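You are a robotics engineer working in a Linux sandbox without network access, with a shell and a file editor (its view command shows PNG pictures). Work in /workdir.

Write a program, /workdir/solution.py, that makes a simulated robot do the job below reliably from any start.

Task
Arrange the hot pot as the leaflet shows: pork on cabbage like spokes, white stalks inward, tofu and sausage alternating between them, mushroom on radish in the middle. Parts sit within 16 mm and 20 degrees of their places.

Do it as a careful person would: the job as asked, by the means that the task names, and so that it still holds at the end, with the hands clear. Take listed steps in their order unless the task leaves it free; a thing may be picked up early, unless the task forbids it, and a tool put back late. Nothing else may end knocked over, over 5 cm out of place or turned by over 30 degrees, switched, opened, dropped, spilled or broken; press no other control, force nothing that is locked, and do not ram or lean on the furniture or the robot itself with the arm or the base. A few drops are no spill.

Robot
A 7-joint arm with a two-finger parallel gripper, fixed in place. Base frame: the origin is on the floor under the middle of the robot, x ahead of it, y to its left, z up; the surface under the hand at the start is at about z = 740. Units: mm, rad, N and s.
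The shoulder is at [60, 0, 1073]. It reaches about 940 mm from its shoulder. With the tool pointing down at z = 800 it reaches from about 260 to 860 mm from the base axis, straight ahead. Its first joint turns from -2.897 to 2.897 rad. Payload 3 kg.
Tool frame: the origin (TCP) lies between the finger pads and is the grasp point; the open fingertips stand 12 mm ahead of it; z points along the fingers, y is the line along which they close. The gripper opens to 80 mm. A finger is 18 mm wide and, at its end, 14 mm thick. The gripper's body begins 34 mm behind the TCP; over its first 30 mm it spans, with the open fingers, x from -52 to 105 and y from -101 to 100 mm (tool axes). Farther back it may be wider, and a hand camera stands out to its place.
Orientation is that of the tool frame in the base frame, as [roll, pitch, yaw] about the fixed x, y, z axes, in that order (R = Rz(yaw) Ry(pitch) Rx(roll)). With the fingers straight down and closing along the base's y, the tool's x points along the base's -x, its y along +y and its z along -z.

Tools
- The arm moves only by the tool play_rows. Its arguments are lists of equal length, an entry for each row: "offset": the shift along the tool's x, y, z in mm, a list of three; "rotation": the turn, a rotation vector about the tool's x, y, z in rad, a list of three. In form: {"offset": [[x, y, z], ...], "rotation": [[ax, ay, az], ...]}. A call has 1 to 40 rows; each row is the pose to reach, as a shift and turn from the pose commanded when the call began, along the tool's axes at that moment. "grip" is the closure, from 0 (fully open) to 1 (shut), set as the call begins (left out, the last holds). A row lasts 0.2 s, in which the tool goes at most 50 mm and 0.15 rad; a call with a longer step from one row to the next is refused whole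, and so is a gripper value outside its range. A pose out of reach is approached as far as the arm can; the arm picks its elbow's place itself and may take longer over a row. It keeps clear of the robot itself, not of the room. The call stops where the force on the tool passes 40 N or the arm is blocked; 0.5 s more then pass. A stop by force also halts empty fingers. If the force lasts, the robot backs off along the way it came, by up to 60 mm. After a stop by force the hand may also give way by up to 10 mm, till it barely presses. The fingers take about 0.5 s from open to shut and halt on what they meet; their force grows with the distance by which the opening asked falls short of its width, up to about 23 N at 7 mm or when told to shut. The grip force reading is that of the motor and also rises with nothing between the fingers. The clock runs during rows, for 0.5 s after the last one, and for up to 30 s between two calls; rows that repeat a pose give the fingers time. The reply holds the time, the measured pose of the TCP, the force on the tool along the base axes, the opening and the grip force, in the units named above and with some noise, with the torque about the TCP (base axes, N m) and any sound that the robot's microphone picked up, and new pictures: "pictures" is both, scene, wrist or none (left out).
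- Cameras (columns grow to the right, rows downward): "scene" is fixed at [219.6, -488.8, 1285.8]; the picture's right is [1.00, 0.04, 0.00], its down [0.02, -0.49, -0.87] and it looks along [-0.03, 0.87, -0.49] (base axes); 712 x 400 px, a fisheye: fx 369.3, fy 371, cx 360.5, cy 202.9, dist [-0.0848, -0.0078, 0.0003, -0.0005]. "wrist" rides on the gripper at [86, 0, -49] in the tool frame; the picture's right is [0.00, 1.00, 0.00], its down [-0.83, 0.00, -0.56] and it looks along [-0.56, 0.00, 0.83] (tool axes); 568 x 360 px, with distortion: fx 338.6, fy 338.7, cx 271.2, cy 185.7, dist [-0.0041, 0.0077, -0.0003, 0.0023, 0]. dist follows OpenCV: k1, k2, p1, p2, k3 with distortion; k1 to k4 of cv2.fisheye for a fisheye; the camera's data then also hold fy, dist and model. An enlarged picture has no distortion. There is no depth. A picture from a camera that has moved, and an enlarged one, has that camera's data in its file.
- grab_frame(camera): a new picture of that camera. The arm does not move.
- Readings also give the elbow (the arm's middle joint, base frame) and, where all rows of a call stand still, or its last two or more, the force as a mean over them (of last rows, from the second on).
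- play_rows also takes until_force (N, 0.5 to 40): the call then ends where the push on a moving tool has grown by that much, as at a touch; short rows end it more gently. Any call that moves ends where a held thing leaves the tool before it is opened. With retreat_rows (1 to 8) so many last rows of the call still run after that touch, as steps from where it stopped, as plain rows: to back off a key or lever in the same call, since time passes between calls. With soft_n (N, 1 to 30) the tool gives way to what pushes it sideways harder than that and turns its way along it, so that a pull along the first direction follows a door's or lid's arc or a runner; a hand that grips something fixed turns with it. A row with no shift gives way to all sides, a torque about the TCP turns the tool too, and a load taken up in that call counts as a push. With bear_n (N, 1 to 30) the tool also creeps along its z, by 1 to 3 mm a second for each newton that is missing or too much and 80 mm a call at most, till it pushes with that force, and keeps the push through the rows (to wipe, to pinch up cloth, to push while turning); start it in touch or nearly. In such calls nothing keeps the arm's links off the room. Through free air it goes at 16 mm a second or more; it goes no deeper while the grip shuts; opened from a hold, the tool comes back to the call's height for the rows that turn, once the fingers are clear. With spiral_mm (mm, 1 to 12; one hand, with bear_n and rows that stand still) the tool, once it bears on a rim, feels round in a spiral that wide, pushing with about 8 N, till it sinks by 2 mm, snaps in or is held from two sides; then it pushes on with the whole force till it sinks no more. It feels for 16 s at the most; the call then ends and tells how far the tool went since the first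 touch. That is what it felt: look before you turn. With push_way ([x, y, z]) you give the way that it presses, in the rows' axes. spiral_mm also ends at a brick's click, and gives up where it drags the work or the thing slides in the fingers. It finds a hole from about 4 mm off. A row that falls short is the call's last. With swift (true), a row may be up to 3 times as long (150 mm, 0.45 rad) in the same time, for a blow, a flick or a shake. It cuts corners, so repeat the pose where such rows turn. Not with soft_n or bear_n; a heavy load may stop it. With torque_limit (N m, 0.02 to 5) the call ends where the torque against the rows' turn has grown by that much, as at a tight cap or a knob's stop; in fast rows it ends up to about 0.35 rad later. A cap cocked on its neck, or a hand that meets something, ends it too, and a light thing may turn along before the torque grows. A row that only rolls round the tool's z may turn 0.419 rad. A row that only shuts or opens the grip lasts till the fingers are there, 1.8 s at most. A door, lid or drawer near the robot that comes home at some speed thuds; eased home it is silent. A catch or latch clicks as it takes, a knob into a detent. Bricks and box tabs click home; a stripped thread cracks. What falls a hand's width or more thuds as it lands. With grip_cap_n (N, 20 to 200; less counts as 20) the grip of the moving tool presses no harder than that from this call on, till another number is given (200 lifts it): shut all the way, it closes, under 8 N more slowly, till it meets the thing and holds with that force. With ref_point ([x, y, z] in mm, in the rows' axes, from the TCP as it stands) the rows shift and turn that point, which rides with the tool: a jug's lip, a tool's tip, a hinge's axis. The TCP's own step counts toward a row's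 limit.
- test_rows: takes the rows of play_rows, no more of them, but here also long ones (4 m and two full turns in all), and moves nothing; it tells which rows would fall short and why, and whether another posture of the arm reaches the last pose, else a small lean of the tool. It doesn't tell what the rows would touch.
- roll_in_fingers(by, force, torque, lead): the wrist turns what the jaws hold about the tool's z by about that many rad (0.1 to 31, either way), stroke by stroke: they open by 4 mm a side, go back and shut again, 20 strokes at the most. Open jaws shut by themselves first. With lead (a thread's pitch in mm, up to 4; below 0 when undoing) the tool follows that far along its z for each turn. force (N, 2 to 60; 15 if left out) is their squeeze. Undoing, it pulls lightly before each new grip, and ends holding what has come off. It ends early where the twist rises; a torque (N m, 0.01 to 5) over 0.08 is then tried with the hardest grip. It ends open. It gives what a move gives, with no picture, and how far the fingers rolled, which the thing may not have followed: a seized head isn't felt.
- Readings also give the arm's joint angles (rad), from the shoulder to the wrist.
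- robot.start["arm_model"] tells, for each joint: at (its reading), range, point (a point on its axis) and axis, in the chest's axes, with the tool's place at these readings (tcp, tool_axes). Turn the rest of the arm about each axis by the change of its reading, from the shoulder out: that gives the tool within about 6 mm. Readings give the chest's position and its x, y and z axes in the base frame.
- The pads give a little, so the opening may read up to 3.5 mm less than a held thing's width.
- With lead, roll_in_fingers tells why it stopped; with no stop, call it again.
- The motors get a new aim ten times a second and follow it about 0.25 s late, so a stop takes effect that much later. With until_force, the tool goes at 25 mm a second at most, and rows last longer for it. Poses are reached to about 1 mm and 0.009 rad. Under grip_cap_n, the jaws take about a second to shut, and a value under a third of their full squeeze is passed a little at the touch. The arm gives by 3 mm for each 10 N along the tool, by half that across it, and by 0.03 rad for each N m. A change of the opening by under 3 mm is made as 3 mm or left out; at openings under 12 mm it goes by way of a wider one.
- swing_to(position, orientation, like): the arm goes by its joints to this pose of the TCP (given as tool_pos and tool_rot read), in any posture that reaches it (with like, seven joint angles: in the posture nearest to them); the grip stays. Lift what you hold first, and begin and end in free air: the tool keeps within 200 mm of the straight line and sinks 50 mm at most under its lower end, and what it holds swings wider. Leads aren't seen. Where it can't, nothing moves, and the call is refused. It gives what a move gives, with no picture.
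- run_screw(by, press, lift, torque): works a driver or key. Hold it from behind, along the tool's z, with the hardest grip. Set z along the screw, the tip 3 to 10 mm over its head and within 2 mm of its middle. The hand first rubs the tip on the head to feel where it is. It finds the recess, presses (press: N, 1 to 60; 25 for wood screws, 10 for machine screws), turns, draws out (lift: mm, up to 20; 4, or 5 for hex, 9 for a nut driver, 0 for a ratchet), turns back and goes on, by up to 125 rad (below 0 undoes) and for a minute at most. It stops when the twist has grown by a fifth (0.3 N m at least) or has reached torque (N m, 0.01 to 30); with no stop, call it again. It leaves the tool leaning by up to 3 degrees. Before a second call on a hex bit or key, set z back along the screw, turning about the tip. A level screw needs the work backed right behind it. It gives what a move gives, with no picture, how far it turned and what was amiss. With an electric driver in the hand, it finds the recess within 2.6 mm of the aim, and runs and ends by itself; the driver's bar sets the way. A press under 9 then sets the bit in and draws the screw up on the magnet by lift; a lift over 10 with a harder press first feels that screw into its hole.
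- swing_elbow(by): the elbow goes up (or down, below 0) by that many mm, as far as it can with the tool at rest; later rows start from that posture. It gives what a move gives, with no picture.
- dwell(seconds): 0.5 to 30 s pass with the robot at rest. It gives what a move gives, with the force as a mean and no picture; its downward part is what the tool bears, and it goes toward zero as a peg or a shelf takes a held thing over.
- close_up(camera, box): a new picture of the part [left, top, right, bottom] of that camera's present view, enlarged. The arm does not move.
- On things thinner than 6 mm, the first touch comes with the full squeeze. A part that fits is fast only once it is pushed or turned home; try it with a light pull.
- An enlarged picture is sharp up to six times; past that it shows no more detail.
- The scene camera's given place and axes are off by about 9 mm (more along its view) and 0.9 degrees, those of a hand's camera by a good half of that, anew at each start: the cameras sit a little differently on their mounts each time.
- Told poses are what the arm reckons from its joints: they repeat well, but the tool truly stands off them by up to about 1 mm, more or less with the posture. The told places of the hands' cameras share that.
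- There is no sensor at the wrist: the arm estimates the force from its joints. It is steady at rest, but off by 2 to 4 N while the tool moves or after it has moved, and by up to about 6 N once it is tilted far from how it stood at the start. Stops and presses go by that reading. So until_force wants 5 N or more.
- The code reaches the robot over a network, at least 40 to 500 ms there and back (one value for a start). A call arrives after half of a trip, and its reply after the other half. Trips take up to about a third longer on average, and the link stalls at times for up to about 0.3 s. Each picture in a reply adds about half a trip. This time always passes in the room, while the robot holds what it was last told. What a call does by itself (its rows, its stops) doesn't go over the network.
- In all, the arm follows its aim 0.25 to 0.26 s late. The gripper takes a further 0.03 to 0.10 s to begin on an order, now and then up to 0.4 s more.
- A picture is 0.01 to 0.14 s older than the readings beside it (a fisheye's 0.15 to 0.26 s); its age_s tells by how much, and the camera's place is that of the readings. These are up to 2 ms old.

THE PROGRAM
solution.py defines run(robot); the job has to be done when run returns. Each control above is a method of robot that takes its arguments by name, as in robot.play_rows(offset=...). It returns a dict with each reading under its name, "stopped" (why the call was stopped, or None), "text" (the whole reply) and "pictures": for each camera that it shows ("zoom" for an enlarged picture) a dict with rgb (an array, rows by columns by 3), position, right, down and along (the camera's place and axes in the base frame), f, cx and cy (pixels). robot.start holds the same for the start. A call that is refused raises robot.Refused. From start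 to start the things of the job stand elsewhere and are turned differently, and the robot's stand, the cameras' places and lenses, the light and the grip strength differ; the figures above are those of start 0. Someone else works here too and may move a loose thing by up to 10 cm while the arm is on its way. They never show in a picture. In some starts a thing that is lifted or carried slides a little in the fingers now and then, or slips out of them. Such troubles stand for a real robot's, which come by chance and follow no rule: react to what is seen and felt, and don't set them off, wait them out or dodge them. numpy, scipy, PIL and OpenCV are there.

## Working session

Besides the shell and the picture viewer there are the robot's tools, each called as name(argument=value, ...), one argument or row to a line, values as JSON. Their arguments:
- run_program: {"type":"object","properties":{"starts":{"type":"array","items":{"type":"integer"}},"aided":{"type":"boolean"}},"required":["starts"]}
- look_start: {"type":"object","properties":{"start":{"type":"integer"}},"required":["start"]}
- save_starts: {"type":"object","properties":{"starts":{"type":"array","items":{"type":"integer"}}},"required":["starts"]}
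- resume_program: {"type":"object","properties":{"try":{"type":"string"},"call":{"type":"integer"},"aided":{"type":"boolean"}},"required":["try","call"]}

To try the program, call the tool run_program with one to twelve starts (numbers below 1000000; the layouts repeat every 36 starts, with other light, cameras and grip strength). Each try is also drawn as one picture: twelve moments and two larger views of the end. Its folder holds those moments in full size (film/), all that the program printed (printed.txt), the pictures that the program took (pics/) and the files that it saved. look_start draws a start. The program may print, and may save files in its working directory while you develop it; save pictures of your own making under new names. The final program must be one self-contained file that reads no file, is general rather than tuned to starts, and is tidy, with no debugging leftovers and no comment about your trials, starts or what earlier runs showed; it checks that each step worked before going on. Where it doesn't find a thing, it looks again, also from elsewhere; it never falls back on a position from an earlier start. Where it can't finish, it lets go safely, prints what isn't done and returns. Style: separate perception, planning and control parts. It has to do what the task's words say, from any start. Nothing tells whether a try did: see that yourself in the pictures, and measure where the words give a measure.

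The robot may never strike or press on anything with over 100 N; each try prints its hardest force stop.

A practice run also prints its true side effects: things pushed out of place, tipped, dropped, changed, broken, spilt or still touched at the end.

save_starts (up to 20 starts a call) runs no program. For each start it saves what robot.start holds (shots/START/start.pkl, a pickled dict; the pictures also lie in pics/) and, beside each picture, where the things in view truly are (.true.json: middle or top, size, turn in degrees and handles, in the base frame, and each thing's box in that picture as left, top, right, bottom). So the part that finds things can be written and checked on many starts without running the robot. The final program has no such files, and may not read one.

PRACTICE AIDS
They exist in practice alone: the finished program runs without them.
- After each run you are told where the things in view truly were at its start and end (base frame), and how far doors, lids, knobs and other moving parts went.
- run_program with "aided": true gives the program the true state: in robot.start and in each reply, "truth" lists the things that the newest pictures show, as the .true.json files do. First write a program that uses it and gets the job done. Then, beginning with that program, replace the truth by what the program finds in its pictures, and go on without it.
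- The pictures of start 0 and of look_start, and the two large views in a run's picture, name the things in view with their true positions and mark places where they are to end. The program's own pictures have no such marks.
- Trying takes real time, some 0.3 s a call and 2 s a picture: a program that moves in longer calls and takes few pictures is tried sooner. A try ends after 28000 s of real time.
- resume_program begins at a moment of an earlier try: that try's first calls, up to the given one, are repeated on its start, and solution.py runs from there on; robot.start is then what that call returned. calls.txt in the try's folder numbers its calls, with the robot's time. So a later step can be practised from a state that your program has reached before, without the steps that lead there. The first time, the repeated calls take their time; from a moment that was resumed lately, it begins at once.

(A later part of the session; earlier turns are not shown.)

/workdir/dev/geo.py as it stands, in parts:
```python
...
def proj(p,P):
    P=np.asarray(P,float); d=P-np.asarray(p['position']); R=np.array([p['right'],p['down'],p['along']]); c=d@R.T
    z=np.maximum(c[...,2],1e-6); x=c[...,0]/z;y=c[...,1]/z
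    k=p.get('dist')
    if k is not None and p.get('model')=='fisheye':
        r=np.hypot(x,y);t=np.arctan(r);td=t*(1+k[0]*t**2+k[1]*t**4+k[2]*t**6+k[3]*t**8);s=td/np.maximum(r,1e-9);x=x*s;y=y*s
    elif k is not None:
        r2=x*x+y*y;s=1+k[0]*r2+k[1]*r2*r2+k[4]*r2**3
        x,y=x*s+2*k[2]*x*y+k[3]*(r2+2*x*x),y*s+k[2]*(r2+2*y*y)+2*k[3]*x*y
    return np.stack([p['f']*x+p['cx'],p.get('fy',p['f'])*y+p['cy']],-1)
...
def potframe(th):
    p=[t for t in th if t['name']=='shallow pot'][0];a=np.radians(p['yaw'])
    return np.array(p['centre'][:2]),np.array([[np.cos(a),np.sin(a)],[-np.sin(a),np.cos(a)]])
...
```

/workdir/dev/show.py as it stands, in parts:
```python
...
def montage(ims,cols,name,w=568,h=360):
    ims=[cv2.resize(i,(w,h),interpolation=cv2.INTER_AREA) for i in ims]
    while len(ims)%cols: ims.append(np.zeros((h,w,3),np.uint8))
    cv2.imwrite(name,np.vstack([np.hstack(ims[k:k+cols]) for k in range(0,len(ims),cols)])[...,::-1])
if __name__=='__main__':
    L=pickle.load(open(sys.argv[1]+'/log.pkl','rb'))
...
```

```bash
cd /workdir; cat > dev/data.py <<'E'
import glob,pickle,re,numpy as np
def runs():
    out={}
    for d in sorted(glob.glob('/workdir/runs/009_*')+glob.glob('/workdir/runs/010_*')):
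        try: out[int(re.search(r'start(\d+)',d).group(1))]=pickle.load(open(d+'/log.pkl','rb'))
        except Exception as e: print(d,e)
    return dict(sorted(out.items()))
def things(L):
    th={}
    for l in L:
        for t in l['truth']: th[(t['name'],tuple(t['centre']))]=t
    return list(th.values())
E
cat > dev/a1.py <<'E'
from geo import *;from data import *;from show import montage
D=runs()
for s,L in D.items():
    th=things(L);c,A=potframe(th);r=[np.hypot(t['centre'][0]-60,t['centre'][1]) for t in th if t['name'][:4] in('cabb','pork','tofu','bloo','radi','shii')]
    print(s,len(th),'pot',c,[t['yaw'] for t in th if t['name']=='shallow pot'],'r',int(min(r)),int(max(r)),'tiltmax',max(t['tilt'] for t in th),[(t['name'][:4],np.round(A@(t['centre'][:2]-c)).tolist(),t['yaw'],t['size']) for t in th if t['name'][:4] in('leaf','meat','vege')])
montage([L[6]['pic']['rgb'] for L in D.values()],4,'dev/m.png',426,270)
E
python3 dev/a1.py
```

```text
1 17 pot [421. 356.] [-45.0] r 437 779 tiltmax 34 []
2 16 pot [419. 431.] [-45.0] r 440 797 tiltmax 25 []
3 17 pot [452. -89.] [-90.0] r 321 766 tiltmax 90 []
5 17 pot [357. 430.] [-43.0] r 403 749 tiltmax 24 []
6 18 pot [ 451. -242.] [-90.0] r 278 847 tiltmax 90 []
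7 16 pot [519. 326.] [-44.0] r 479 885 tiltmax 28 []
12 16 pot [497. 215.] [-47.0] r 363 833 tiltmax 19 []
13 17 pot [525. 254.] [-45.0] r 354 835 tiltmax 30 []
14 16 pot [454. 250.] [-48.0] r 412 772 tiltmax 22 []
15 16 pot [516. 383.] [-44.0] r 479 849 tiltmax 31 []
16 16 pot [ 451. -242.] [-90.0] r 216 849 tiltmax 36 []
17 16 pot [469. 282.] [-47.0] r 448 826 tiltmax 22 []Traceback (most recent call last):
  File "/workdir/dev/a1.py", line 5, in <module>
    print(s,len(th),'pot',c,[t['yaw'] for t in th if t['name']=='shallow pot'],'r',int(min(r)),int(max(r)),'tiltmax',max(t['tilt'] for t in th),[(t['name'][:4],np.round(A@(t['centre'][:2]-c)).tolist(),t['yaw'],t['size']) for t in th if t['name'][:4] in('leaf','meat','vege')])
                                                                                                                     ~~~^^^^^^^^^^^^^^^^^^^^^^^
  File "/workdir/dev/a1.py", line 5, in <genexpr>
    print(s,len(th),'pot',c,[t['yaw'] for t in th if t['name']=='shallow pot'],'r',int(min(r)),int(max(r)),'tiltmax',max(t['tilt'] for t in th),[(t['name'][:4],np.round(A@(t['centre'][:2]-c)).tolist(),t['yaw'],t['size']) for t in th if t['name'][:4] in('leaf','meat','vege')])
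                                                                                                                         ~^^^^^^^^
KeyError: 'tilt'
```

View /workdir/dev/m.png

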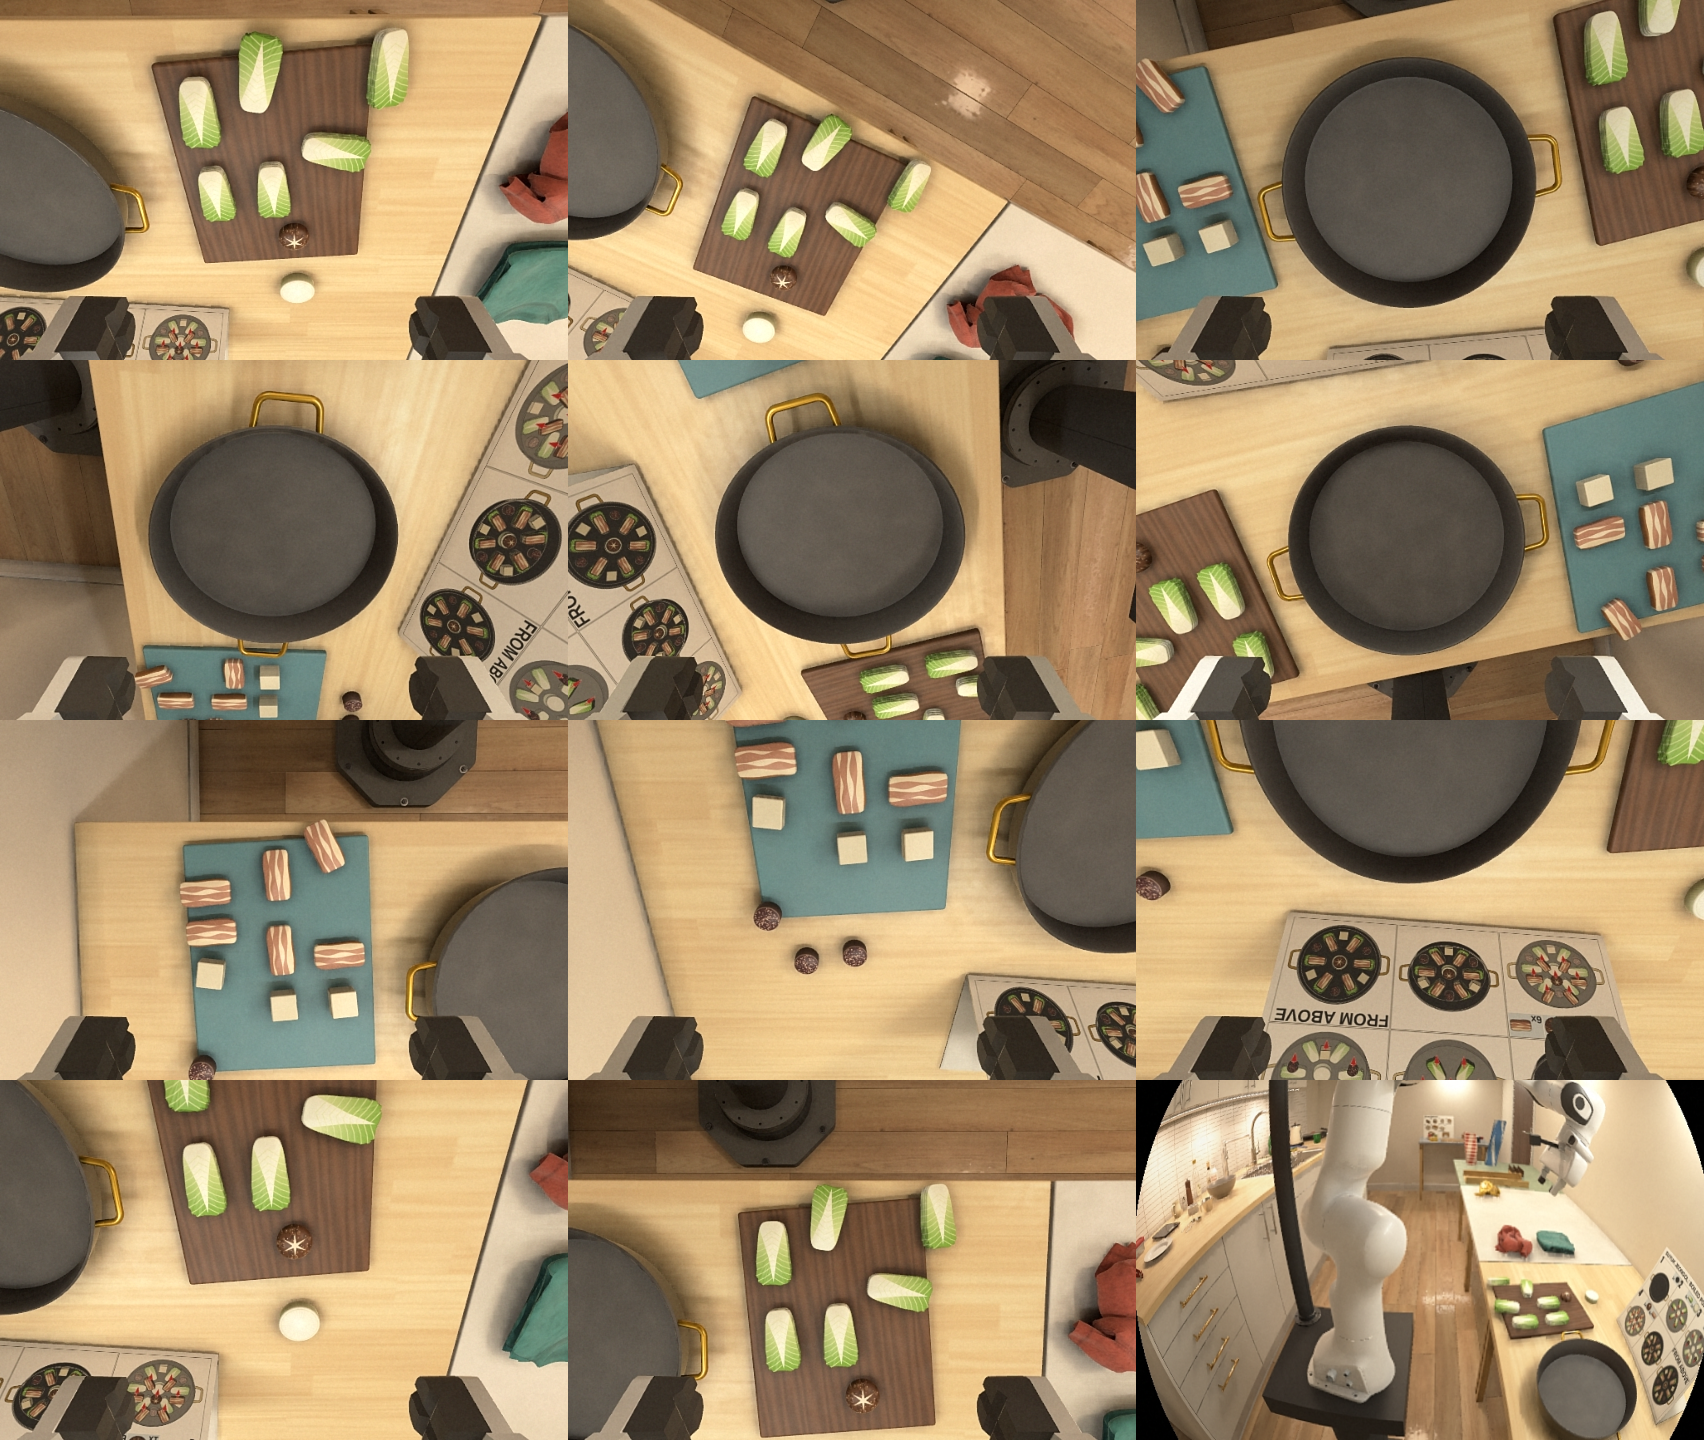

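```bash
cd /workdir; cat > dev/a1.py <<'E'
from geo import *;from data import *;from show import montage
D=runs();ims=[]
for s,L in D.items():
    th=things(L);c,A=potframe(th)
    for t in th:
        if 'tilt' not in t: print(s,t)
    if s>=18:
        r=[np.hypot(t['centre'][0]-60,t['centre'][1]) for t in th if t['name'][:4] in('cabb','pork','tofu','bloo','radi','shii')];print(s,int(min(r)),int(max(r)))
    print(s,[(t['name'][:4],t['tilt']) for t in th if t.get('tilt',0)>3],end='; ')
    ims+=[L[6]['pic']['rgb'],L[7]['pic']['rgb']]
montage(ims[0::2],4,'dev/m.png',426,270)
montage([L[9]['pic']['rgb'] for L in D.values()],4,'dev/m2.png',426,270)
E
python3 dev/a1.py
```

```text
1 [('cabb', 19), ('pork', 31), ('tofu', 34), ('cabb', 14), ('bloo', 27), ('cabb', 20)]; 2 [('pork', 22), ('tofu', 25), ('cabb', 18), ('cabb', 16)]; 3 [('pork', 16), ('tofu', 90), ('tofu', 32)]; 5 [('tofu', 24)]; 6 [('tofu', 21), ('pork', 20), ('tofu', 90)]; 7 [('cabb', 20), ('pork', 22), ('tofu', 28)]; 12 [('cabb', 19), ('pork', 17), ('tofu', 19)]; 13 [('cabb', 16), ('tofu', 25), ('cabb', 17), ('tofu', 30), ('cabb', 17), ('bloo', 28)]; 14 [('tofu', 22)]; 15 [('cabb', 18), ('pork', 25), ('tofu', 31), ('pork', 16), ('pork', 22)]; 16 [('cabb', 13), ('bloo', 36), ('pork', 19)]; 17 [('cabb', 22)]; 18 {'name': 'red t-shirt', 'centre': [-161.0, 818.0, 760.0], 'corners': [[-190.0, 722.0, 742.0], [-65.0, 757.0, 762.0], [-210.0, 923.0, 751.0], [-258.0, 891.0, 761.0]], 'top_z': 795.0, 'own_corners': [[-207.0, 801.0, 741.0], [-182.0, 821.0, 742.0], [-226.0, 795.0, 743.0], [-101.0, 801.0, 741.0]], 'lies_open': 0.28, 'neck': [-204.0, 871.0, 742.0]}
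18 418 726
18 [('tofu', 25), ('bloo', 27), ('pork', 22)]; 19 452 825
19 [('cabb', 18), ('tofu', 22), ('bloo', 90)]; 20 463 830
20 [('cabb', 16), ('pork', 18), ('tofu', 27)]; 21 386 784
21 []; 
```

View /workdir/dev/m.png

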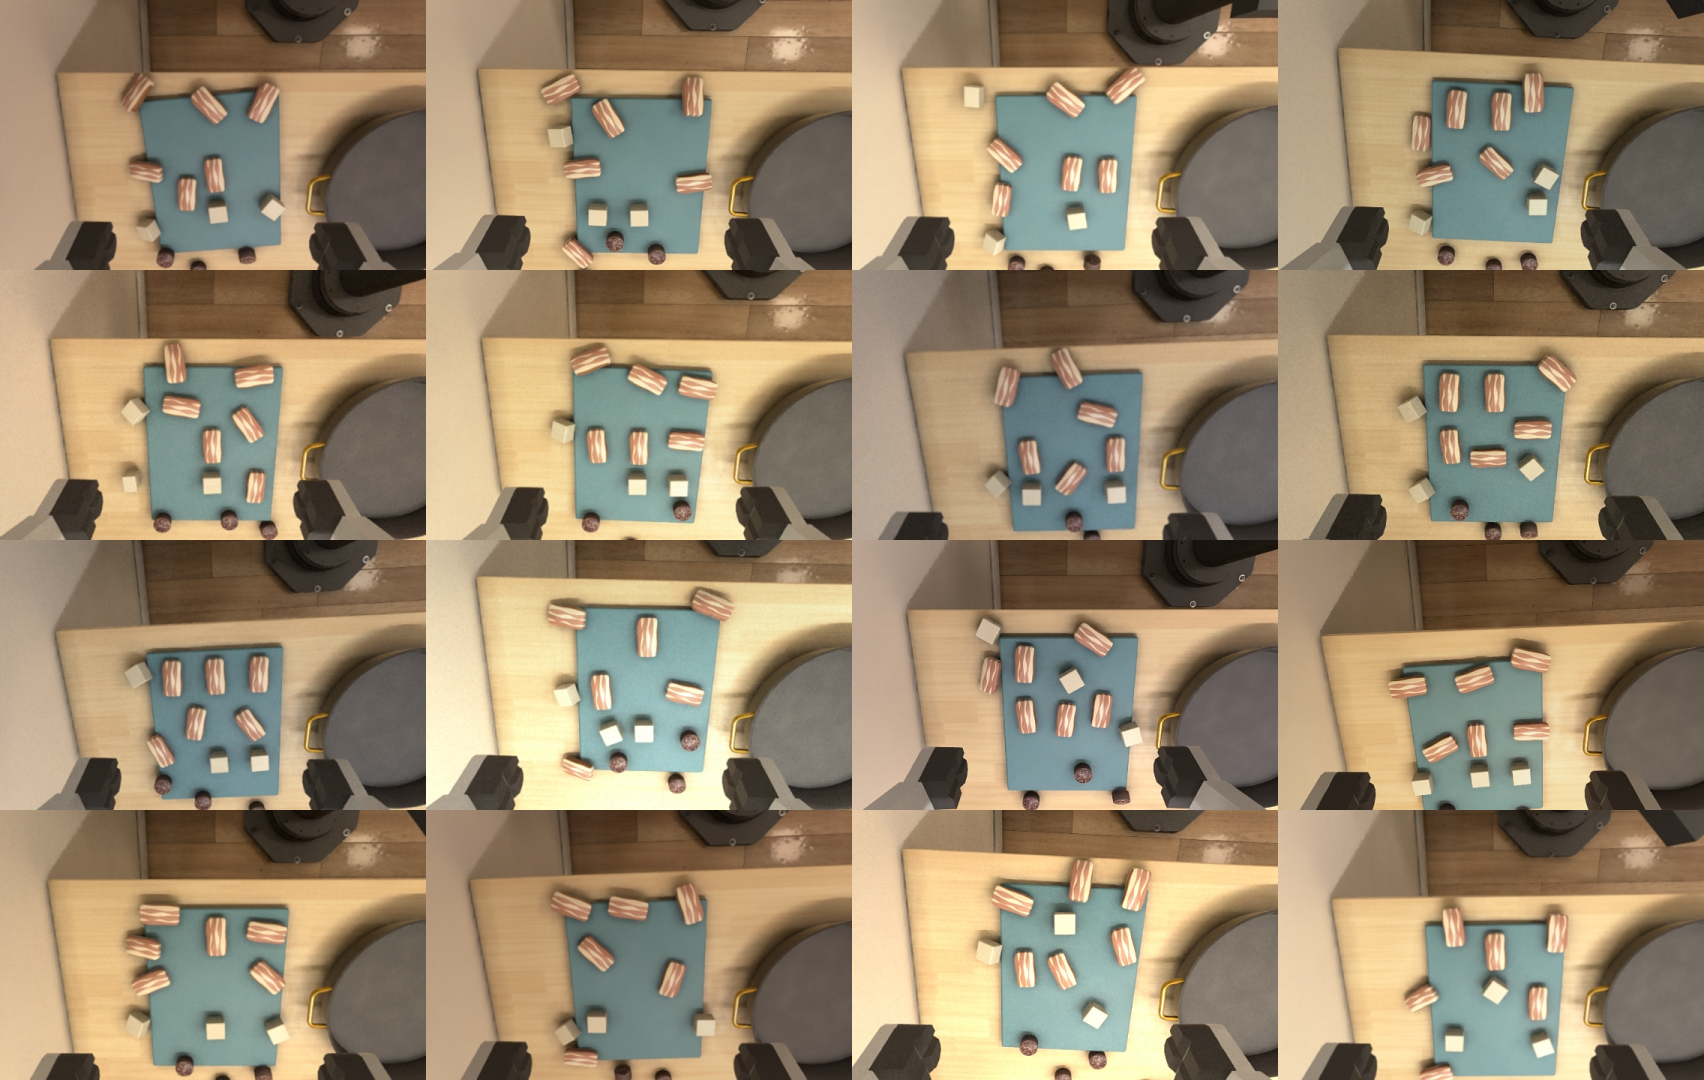

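View /workdir/dev/m2.png

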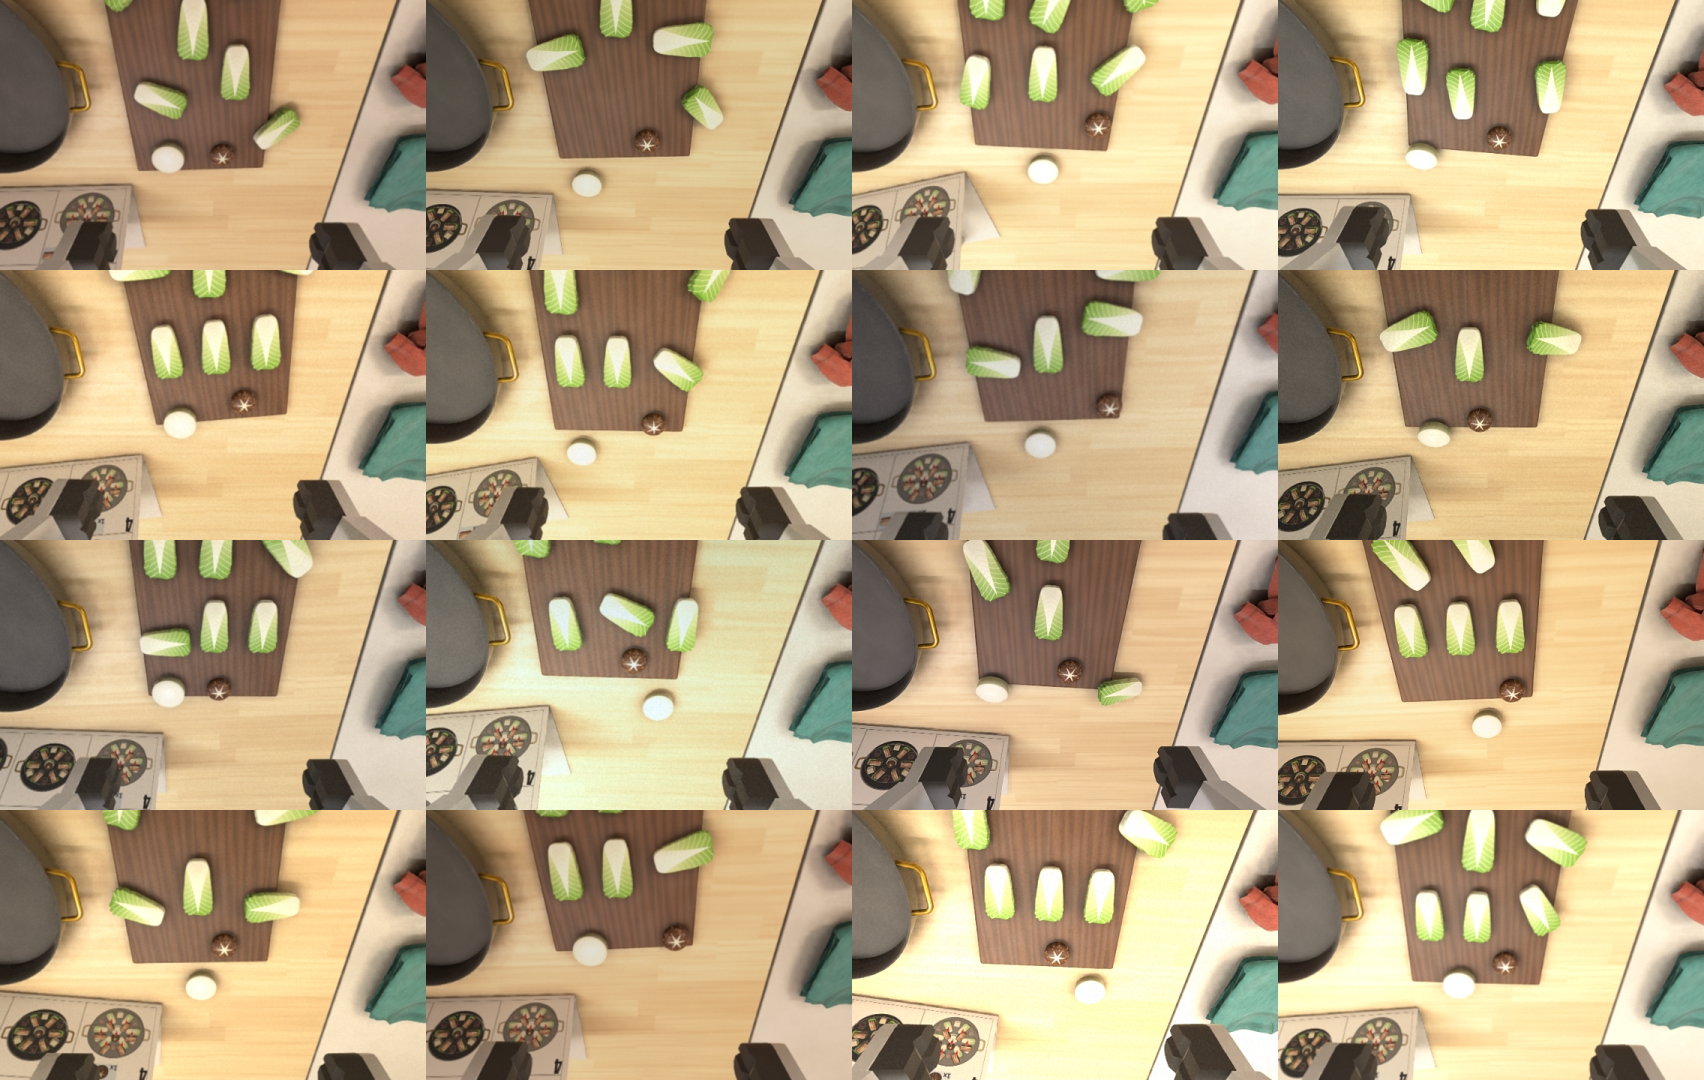

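```bash
cd /workdir
cat > dev/cal0.py <<'E'
from geo import *;from data import *
from scipy.spatial.transform import Rotation as Rot
from scipy.optimize import least_squares
from scipy.ndimage import map_coordinates,gaussian_filter1d
np.set_printoptions(suppress=True,precision=2,linewidth=200)
def corr(p,m):
    A=np.array([p['right'],p['down'],p['along']]);A=Rot.from_matrix(A).as_matrix();B=Rot.from_rotvec(m[3:6]).as_matrix()@A
    return dict(p,position=p['position']+m[:3]@A,right=B[0],down=B[1],along=B[2])
def rays(p,px):
    K=np.array([[p['f'],0,p['cx']],[0,p['fy'],p['cy']],[0,0,1]]);n=cv2.undistortPoints(px.reshape(-1,1,2),K,p['dist']).reshape(-1,2)
    return np.c_[n,np.ones(len(n))]
def hit(p,r,z):
    d=r@np.array([p['right'],p['down'],p['along']]);return p['position'][:2]+d[:,:2]*((z-p['position'][2])/d[:,2:])
def edges(p,c,w):
    a=np.radians(np.arange(0,360,2.));r=150+np.arange(-w,w+.1,.25)
    P=np.dstack([c[0]+np.cos(a)[:,None]*r,c[1]+np.sin(a)[:,None]*r,np.full((180,len(r)),791.)]);q=proj(p,P)
    g=p['rgb'].astype(np.float32).mean(2);v=map_coordinates(g,[q[...,1],q[...,0]],order=1,cval=np.nan)
    d=gaussian_filter1d(v,4,axis=1,order=1);ok=~np.isnan(d).any(1);d=np.nan_to_num(d);k=d.argmax(1);i=np.arange(180)
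    ok&=(d[i,k]>2)&(k>0)&(k<len(r)-1)
    return rays(p,q[i,k][ok])
def calib(L,free,idx=(2,3,4,5)):
    th=things(L);c,A=potframe(th);x=np.r_[np.zeros(6),c,0,0];V=[L[i]['pic'] for i in idx]
    for w in(20,6,5):
        E=[edges(corr(p,x),x[6:8],w) for p in V]
        def res(x): return np.concatenate([np.linalg.norm(hit(corr(p,x),e,791+x[8])-x[6:8],axis=1)-150-x[9] for p,e in zip(V,E)]+[x[:3]/5,x[3:6]/.009,[x[8]*free[0],x[9]*free[1]]])
        r=least_squares(res,x,loss='soft_l1',f_scale=.5,x_scale=[1,1,1,.003,.003,.003,1,1,1,1]);x=r.x
    return x,c,np.median(np.abs(r.fun))
if __name__=='__main__':
  for s,L in runs().items():
    x,c,e=calib(L,(.05,.05));y,c,e2=calib(L,(100,.05))
    print(s,x[:3],np.degrees(x[3:6]),x[6:8]-c,x[8:],round(e,2),'|',y[:3],np.degrees(y[3:6]),y[6:8]-c,y[9:],round(e2,2))
E
python3 dev/cal0.py
```

```text
1 [ 0.27  7.94 35.73] [-0.8   0.34  0.05] [-2.18 -2.35] [ 5.42 -3.27] 0.44 | [ -5.42  -1.13 -16.39] [ 0.25 -0.23  0.18] [-1.28 -0.33] [2.87] 0.27
2 [0.75 7.32 0.18] [-0.9  -0.01  0.51] [-1.    1.58] [-0.97 -1.78] 0.08 | [  2.21   0.82 -13.67] [-0.02  0.17  0.39] [-1.12  1.51] [2.65] 0.25
3 [ 2.88  4.04 -0.67] [-0.03  0.25 -0.51] [-1.22 -1.69] [-2.39 -0.81] 0.12 | [  2.87  -1.13 -13.55] [ 0.7   0.23 -0.35] [-1.35 -1.74] [2.11] 0.11Traceback (most recent call last):
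  File "/workdir/dev/cal0.py", line 30, in <module>
    x,c,e=calib(L,(.05,.05));y,c,e2=calib(L,(100,.05))
                                    ~~~~~^^^^^^^^^^^^^
  File "/workdir/dev/cal0.py", line 24, in calib
    E=[edges(corr(p,x),x[6:8],w) for p in V]
       ~~~~~^^^^^^^^^^^^^^^^^^^^
  File "/workdir/dev/cal0.py", line 20, in edges
    return rays(p,q[i,k][ok])
  File "/workdir/dev/cal0.py", line 10, in rays
    K=np.array([[p['f'],0,p['cx']],[0,p['fy'],p['cy']],[0,0,1]]);n=cv2.undistortPoints(px.reshape(-1,1,2),K,p['dist']).reshape(-1,2)
                                                                   ~~~~~~~~~~~~~~~~~~~^^^^^^^^^^^^^^^^^^^^^^^^^^^^^^^^
cv2.error: OpenCV(4.12.0) /io/opencv/modules/calib3d/src/undistort.dispatch.cpp:347: error: (-215:Assertion failed) CV_IS_MAT(_src) && CV_IS_MAT(_dst) && (_src->rows == 1 || _src->cols == 1) && (_dst->rows == 1 || _dst->cols == 1) && _src->cols + _src->rows - 1 == _dst->rows + _dst->cols - 1 && (CV_MAT_TYPE(_src->type) == CV_32FC2 || CV_MAT_TYPE(_src->type) == CV_64FC2) && (CV_MAT_TYPE(_dst->type) == CV_32FC2 || CV_MAT_TYPE(_dst->type) == CV_64FC2) in function 'cvUndistortPointsInternal'
```

```bash
cd /workdir && ls && ls dev runs && cat dev/mv.py dev/kin.py dev/geo.py dev/data.py dev/show.py
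```

```text
dev
pics
runs
shots
solution.py
start0
dev:
a1.py
cal0.py
data.py
e1.py
e2.py
e3.py
e4.py
e5.py
geo.py
h.py
kin.py
l.png
leaf.png
m.png
m2.png
mv.py
o.png
o1.py
rect.py
s0.png
s1.png
s2.png
sheet.py
show.py
tr.py

runs:
002_start1
003_start10
004_start1
005_start4
006_start8
007_start8
008_start0
009_start1
009_start2
009_start3
009_start5
009_start6
009_start7
010_start12
010_start13
010_start14
010_start15
010_start16
010_start17
010_start18
010_start19
010_start20
010_start21
import numpy as np, pickle, cv2
np.set_printoptions(suppress=True,linewidth=200)
from scipy.spatial.transform import Rotation as Rot
DOWN=np.diag([-1.,1,-1])
def rv(v): return Rot.from_rotvec(v).as_matrix()
def ori(psi,tilt=(0,0)): return rv([tilt[0],tilt[1],0])@rv([0,0,psi])@DOWN
class Arm:
    def __init__(s,robot):
        s.r=robot;s.last=robot.start;s.log=[]
    def pose(s): return np.array(s.last['tool_pos']),Rot.from_euler('xyz',s.last['tool_rot']).as_matrix()
    def state(s):
        p,R=s.pose(); z=-R[:,2]; ax=np.cross([0,0,1],z); n=np.linalg.norm(ax)
        t=ax/max(n,1e-9)*np.arctan2(n,z[2]); Y=rv(-t)@R@DOWN; psi=np.arctan2(Y[1,0],Y[0,0])
        q=s.last['joint angles']; g=q[0]+q[2]-q[6]
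        psi+=2*np.pi*np.round((g-psi)/2/np.pi)
        return np.array([*p,psi,t[0],t[1]])
    def go(s,*wps,step=45,**kw):
        a=s.state();rows=[]
        for b in wps:
            b=np.array(list(b)+[0]*(6-len(b)),float)
            n=int(np.ceil(max(np.linalg.norm(b[:3]-a[:3])/step,(abs(b[3]-a[3])+np.linalg.norm(b[4:]-a[4:]))/.13,1)))
            rows+=[a+(b-a)*k/n for k in range(1,n+1)];a=b
        while rows:
            ch,rows=rows[:20],rows[20:];p,R=s.pose()
            k=dict(kw)
            if rows:k.pop('pictures',None)
            s.last=s.r.play_rows(offset=[(R.T@(c[:3]-p)).tolist() for c in ch],rotation=[Rot.from_matrix(R.T@ori(c[3],c[4:])).as_rotvec().tolist() for c in ch],**k)
            if s.last['stopped']: print('STOP',s.last['stopped']);break
        L=s.last
        print('go',np.round(a,2),'err',np.round(s.state()-a,3),'q',L['joint angles'],'F',L['ft_force'],L['finger_gap'],L['gripper_force'])
        return L
    def pic(s,tag,box=None,cam='wrist'):
        r=s.r.grab_frame(camera=cam) if box is None else s.r.close_up(camera=cam,box=box)
        p=list(r['pictures'].values())[0]
        s.log.append(dict(tag=tag,pic=p,tool_pos=s.last['tool_pos'],tool_rot=s.last['tool_rot'],truth=r.get('truth')));return p
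    def save(s): pickle.dump(s.log,open('log.pkl','wb'))
def wrap(psi,p):
    az=np.arctan2(p[1],p[0]-60); return az+(psi-az+2.3)%(2*np.pi)-2.3
def look(target,dist,psi,lean):
    """state so that camera looks at target; lean = camera's angle off vertical"""
    t=(np.radians(34.15)-lean); tilt=rv([0,0,psi])@np.array([0,t,0])
    R=ori(psi,tilt); d=R@np.array([-.5616,0,.8275]); p=np.array(target)-d*dist-R@np.array([86,0,-49.])
    return [*p,psi,tilt[0],tilt[1]]
class Kinematics:
    def __init__(self, start):
        m = start["arm_model"]
        axes, origin = np.array(start["chest axes"], float).T, np.array(start["chest position"], float)
        self.zero = np.array(m["at"], float)
        self.low, self.high = np.array(m["range"], float).T
        self.points = np.array(m["point"], float) @ axes.T + origin
        self.axes = np.array(m["axis"], float) @ axes.T
        self.axes /= np.linalg.norm(self.axes, axis=1, keepdims=True)
        self.tcp = axes @ np.array(m["tcp"], float) + origin
        self.tool = Rot.from_matrix(axes @ np.array(m["tool_axes"], float).T).as_matrix()
    def forward(self, q):
        q = np.atleast_2d(q); n=len(q)
        R, t = np.tile(np.eye(3), (n, 1, 1)), np.zeros((n, 3))
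        points, axes = np.empty((n, 7, 3)), np.empty((n, 7, 3))
        for j in range(7):
            points[:, j], axes[:, j] = R @ self.points[j] + t, R @ self.axes[j]
            R = R @ Rot.from_rotvec((q[:, j] - self.zero[j])[:, None] * self.axes[j]).as_matrix()
            t = points[:, j] - R @ self.points[j]
        return R @ self.tcp + t, R @ self.tool, points, axes
    def solve(self, pos, rot, q, steps=60):
        q=np.array(q,float); low,high=self.low+.06,self.high-.06; low[3]=.55
        for k in range(steps):
            p,R,pts,ax=self.forward(q)
            e=np.hstack([(pos-p)/300,Rot.from_matrix(rot@R.transpose(0,2,1)).as_rotvec()])
            J=np.concatenate([np.cross(ax,p[:,None]-pts)/300,ax],2).transpose(0,2,1)
            pull=np.maximum(low+.15-q,0)-np.maximum(q-high+.15,0)
            pull[:,3]=np.minimum(pull[:,3],0)
            w=1/(1+400*np.abs(pull))
            pull[:,2]-=.15*q[:,2]
            if k>steps-12: pull*=0
            Jw=J*w[:,None]
            d=np.linalg.solve(Jw@J.transpose(0,2,1)+1e-4*np.eye(6),(e-(J@pull[...,None])[...,0])[...,None])
            dq=(Jw.transpose(0,2,1)@d)[...,0]+pull
            dq*=np.minimum(1,.4/np.maximum(np.abs(dq).max(1,keepdims=True),1e-9))
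            q=np.clip(q+dq,low,high)
        p,R,_,_=self.forward(q)
        err=np.linalg.norm(pos-p,axis=1)+200*Rot.from_matrix(rot@R.transpose(0,2,1)).magnitude()
        return q,err
    def inverse(self,pos,rot):
        az=np.arctan2(pos[1],pos[0]-60);psi=np.arctan2(-rot[1,0],-rot[0,0])
        seeds=[]
        for q5 in(0,1,-1):
            q7=(az-psi-q5*.8+3.93)%(2*np.pi)-3.93
            seeds.append([az,.3,0,2.1,q5,.8,q7])
        q,err=self.solve(np.tile(pos,(3,1)),np.tile(rot,(3,1,1)),seeds)
        c=err*10+np.abs(q[:,2])+.3*np.abs(q[:,4]);k=np.argmin(c)
        return q[k],err[k]
def swing(A,b):
    b=np.array(list(b)+[0]*(6-len(b)),float);R=ori(b[3],b[4:]);q,e=A.K.inverse(b[:3],R);t0=A.last['time_s']
    if e>1: print('unreachable',b,e);return False
    try: A.last=A.r.swing_to(position=b[:3].tolist(),orientation=Rot.from_matrix(R).as_euler('xyz').tolist(),like=q.tolist())
    except A.r.Refused as x: print('refused',b,q,x);return False
    L=A.last;p,R2=A.pose()
    print('swing',np.round(b,2),'dt',round(L['time_s']-t0,1),'err',np.round(p-b[:3],1),round(Rot.from_matrix(R@R2.T).magnitude(),3),'q',np.round(q,2),'dq',np.abs(L['joint angles']-q).max().round(2),L['finger_gap'],L['gripper_force'],L['stopped'])
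    return True
def grip(A,w,**kw):
    t0=A.last['time_s'];A.last=L=A.r.play_rows(offset=[[0,0,0]],rotation=[[0,0,0]],grip=float(np.clip(1-w/80,0,1)),**kw);print('grip',w,'dt',round(L['time_s']-t0,1),L['finger_gap'],L['gripper_force'])
import pickle,json,numpy as np,cv2
def proj(p,P):
    P=np.asarray(P,float); d=P-np.asarray(p['position']); R=np.array([p['right'],p['down'],p['along']]); c=d@R.T
    z=np.maximum(c[...,2],1e-6); x=c[...,0]/z;y=c[...,1]/z
    k=p.get('dist')
    if k is not None and p.get('model')=='fisheye':
        r=np.hypot(x,y);t=np.arctan(r);td=t*(1+k[0]*t**2+k[1]*t**4+k[2]*t**6+k[3]*t**8);s=td/np.maximum(r,1e-9);x=x*s;y=y*s
    elif k is not None:
        r2=x*x+y*y;s=1+k[0]*r2+k[1]*r2*r2+k[4]*r2**3
        x,y=x*s+2*k[2]*x*y+k[3]*(r2+2*x*x),y*s+k[2]*(r2+2*y*y)+2*k[3]*x*y
    return np.stack([p['f']*x+p['cx'],p.get('fy',p['f'])*y+p['cy']],-1)
def truth(i):
    th={}
    for c in('scene','wrist'):
        for t in json.load(open(f'shots/{i}/pics/000_{c}.true.json'))['things']:
            th[(t['name'],tuple(t['centre']))]=t
    return list(th.values())
def potframe(th):
    p=[t for t in th if t['name']=='shallow pot'][0];a=np.radians(p['yaw'])
    return np.array(p['centre'][:2]),np.array([[np.cos(a),np.sin(a)],[-np.sin(a),np.cos(a)]])
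def ortho(p,c,A,z,ur=(-600,700),vr=(-400,450),s=1.0):
    u,v=np.meshgrid(np.arange(ur[0],ur[1],1/s),np.arange(vr[1],vr[0],-1/s))
    xy=c+np.stack([u,v],-1)@A
    q=proj(p,np.dstack([xy,np.full(u.shape,z)])).astype(np.float32)
    return cv2.remap(p['rgb'],q[...,0],q[...,1],cv2.INTER_LINEAR)
def grid(o,ur=(-600,700),vr=(-400,450),s=1.0):
    o=o.copy()
    for u in range(ur[0],ur[1],100):
        x=int((u-ur[0])*s);cv2.line(o,(x,0),(x,o.shape[0]),(0,255,255),1);cv2.putText(o,str(u),(x+2,12),0,.4,(255,0,0),1)
    for v in range(vr[0],vr[1],100):
        y=int((vr[1]-v)*s);cv2.line(o,(0,y),(o.shape[1],y),(0,255,255),1);cv2.putText(o,str(v),(2,y-2),0,.4,(255,0,0),1)
    return o
import glob,pickle,re,numpy as np
def runs():
    out={}
    for d in sorted(glob.glob('/workdir/runs/009_*')+glob.glob('/workdir/runs/010_*')):
        try: out[int(re.search(r'start(\d+)',d).group(1))]=pickle.load(open(d+'/log.pkl','rb'))
        except Exception as e: print(d,e)
    return dict(sorted(out.items()))
def things(L):
    th={}
    for l in L:
        for t in l['truth']: th[(t['name'],tuple(t['centre']))]=t
    return list(th.values())
import pickle,sys,numpy as np,cv2
def montage(ims,cols,name,w=568,h=360):
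    ims=[cv2.resize(i,(w,h),interpolation=cv2.INTER_AREA) for i in ims]
    while len(ims)%cols: ims.append(np.zeros((h,w,3),np.uint8))
    cv2.imwrite(name,np.vstack([np.hstack(ims[k:k+cols]) for k in range(0,len(ims),cols)])[...,::-1])
if __name__=='__main__':
    L=pickle.load(open(sys.argv[1]+'/log.pkl','rb'))
    ids=eval(sys.argv[3]) if len(sys.argv)>3 else range(len(L))
    montage([L[i]['pic']['rgb'] for i in ids],int(sys.argv[2]),'dev/m.png')
```

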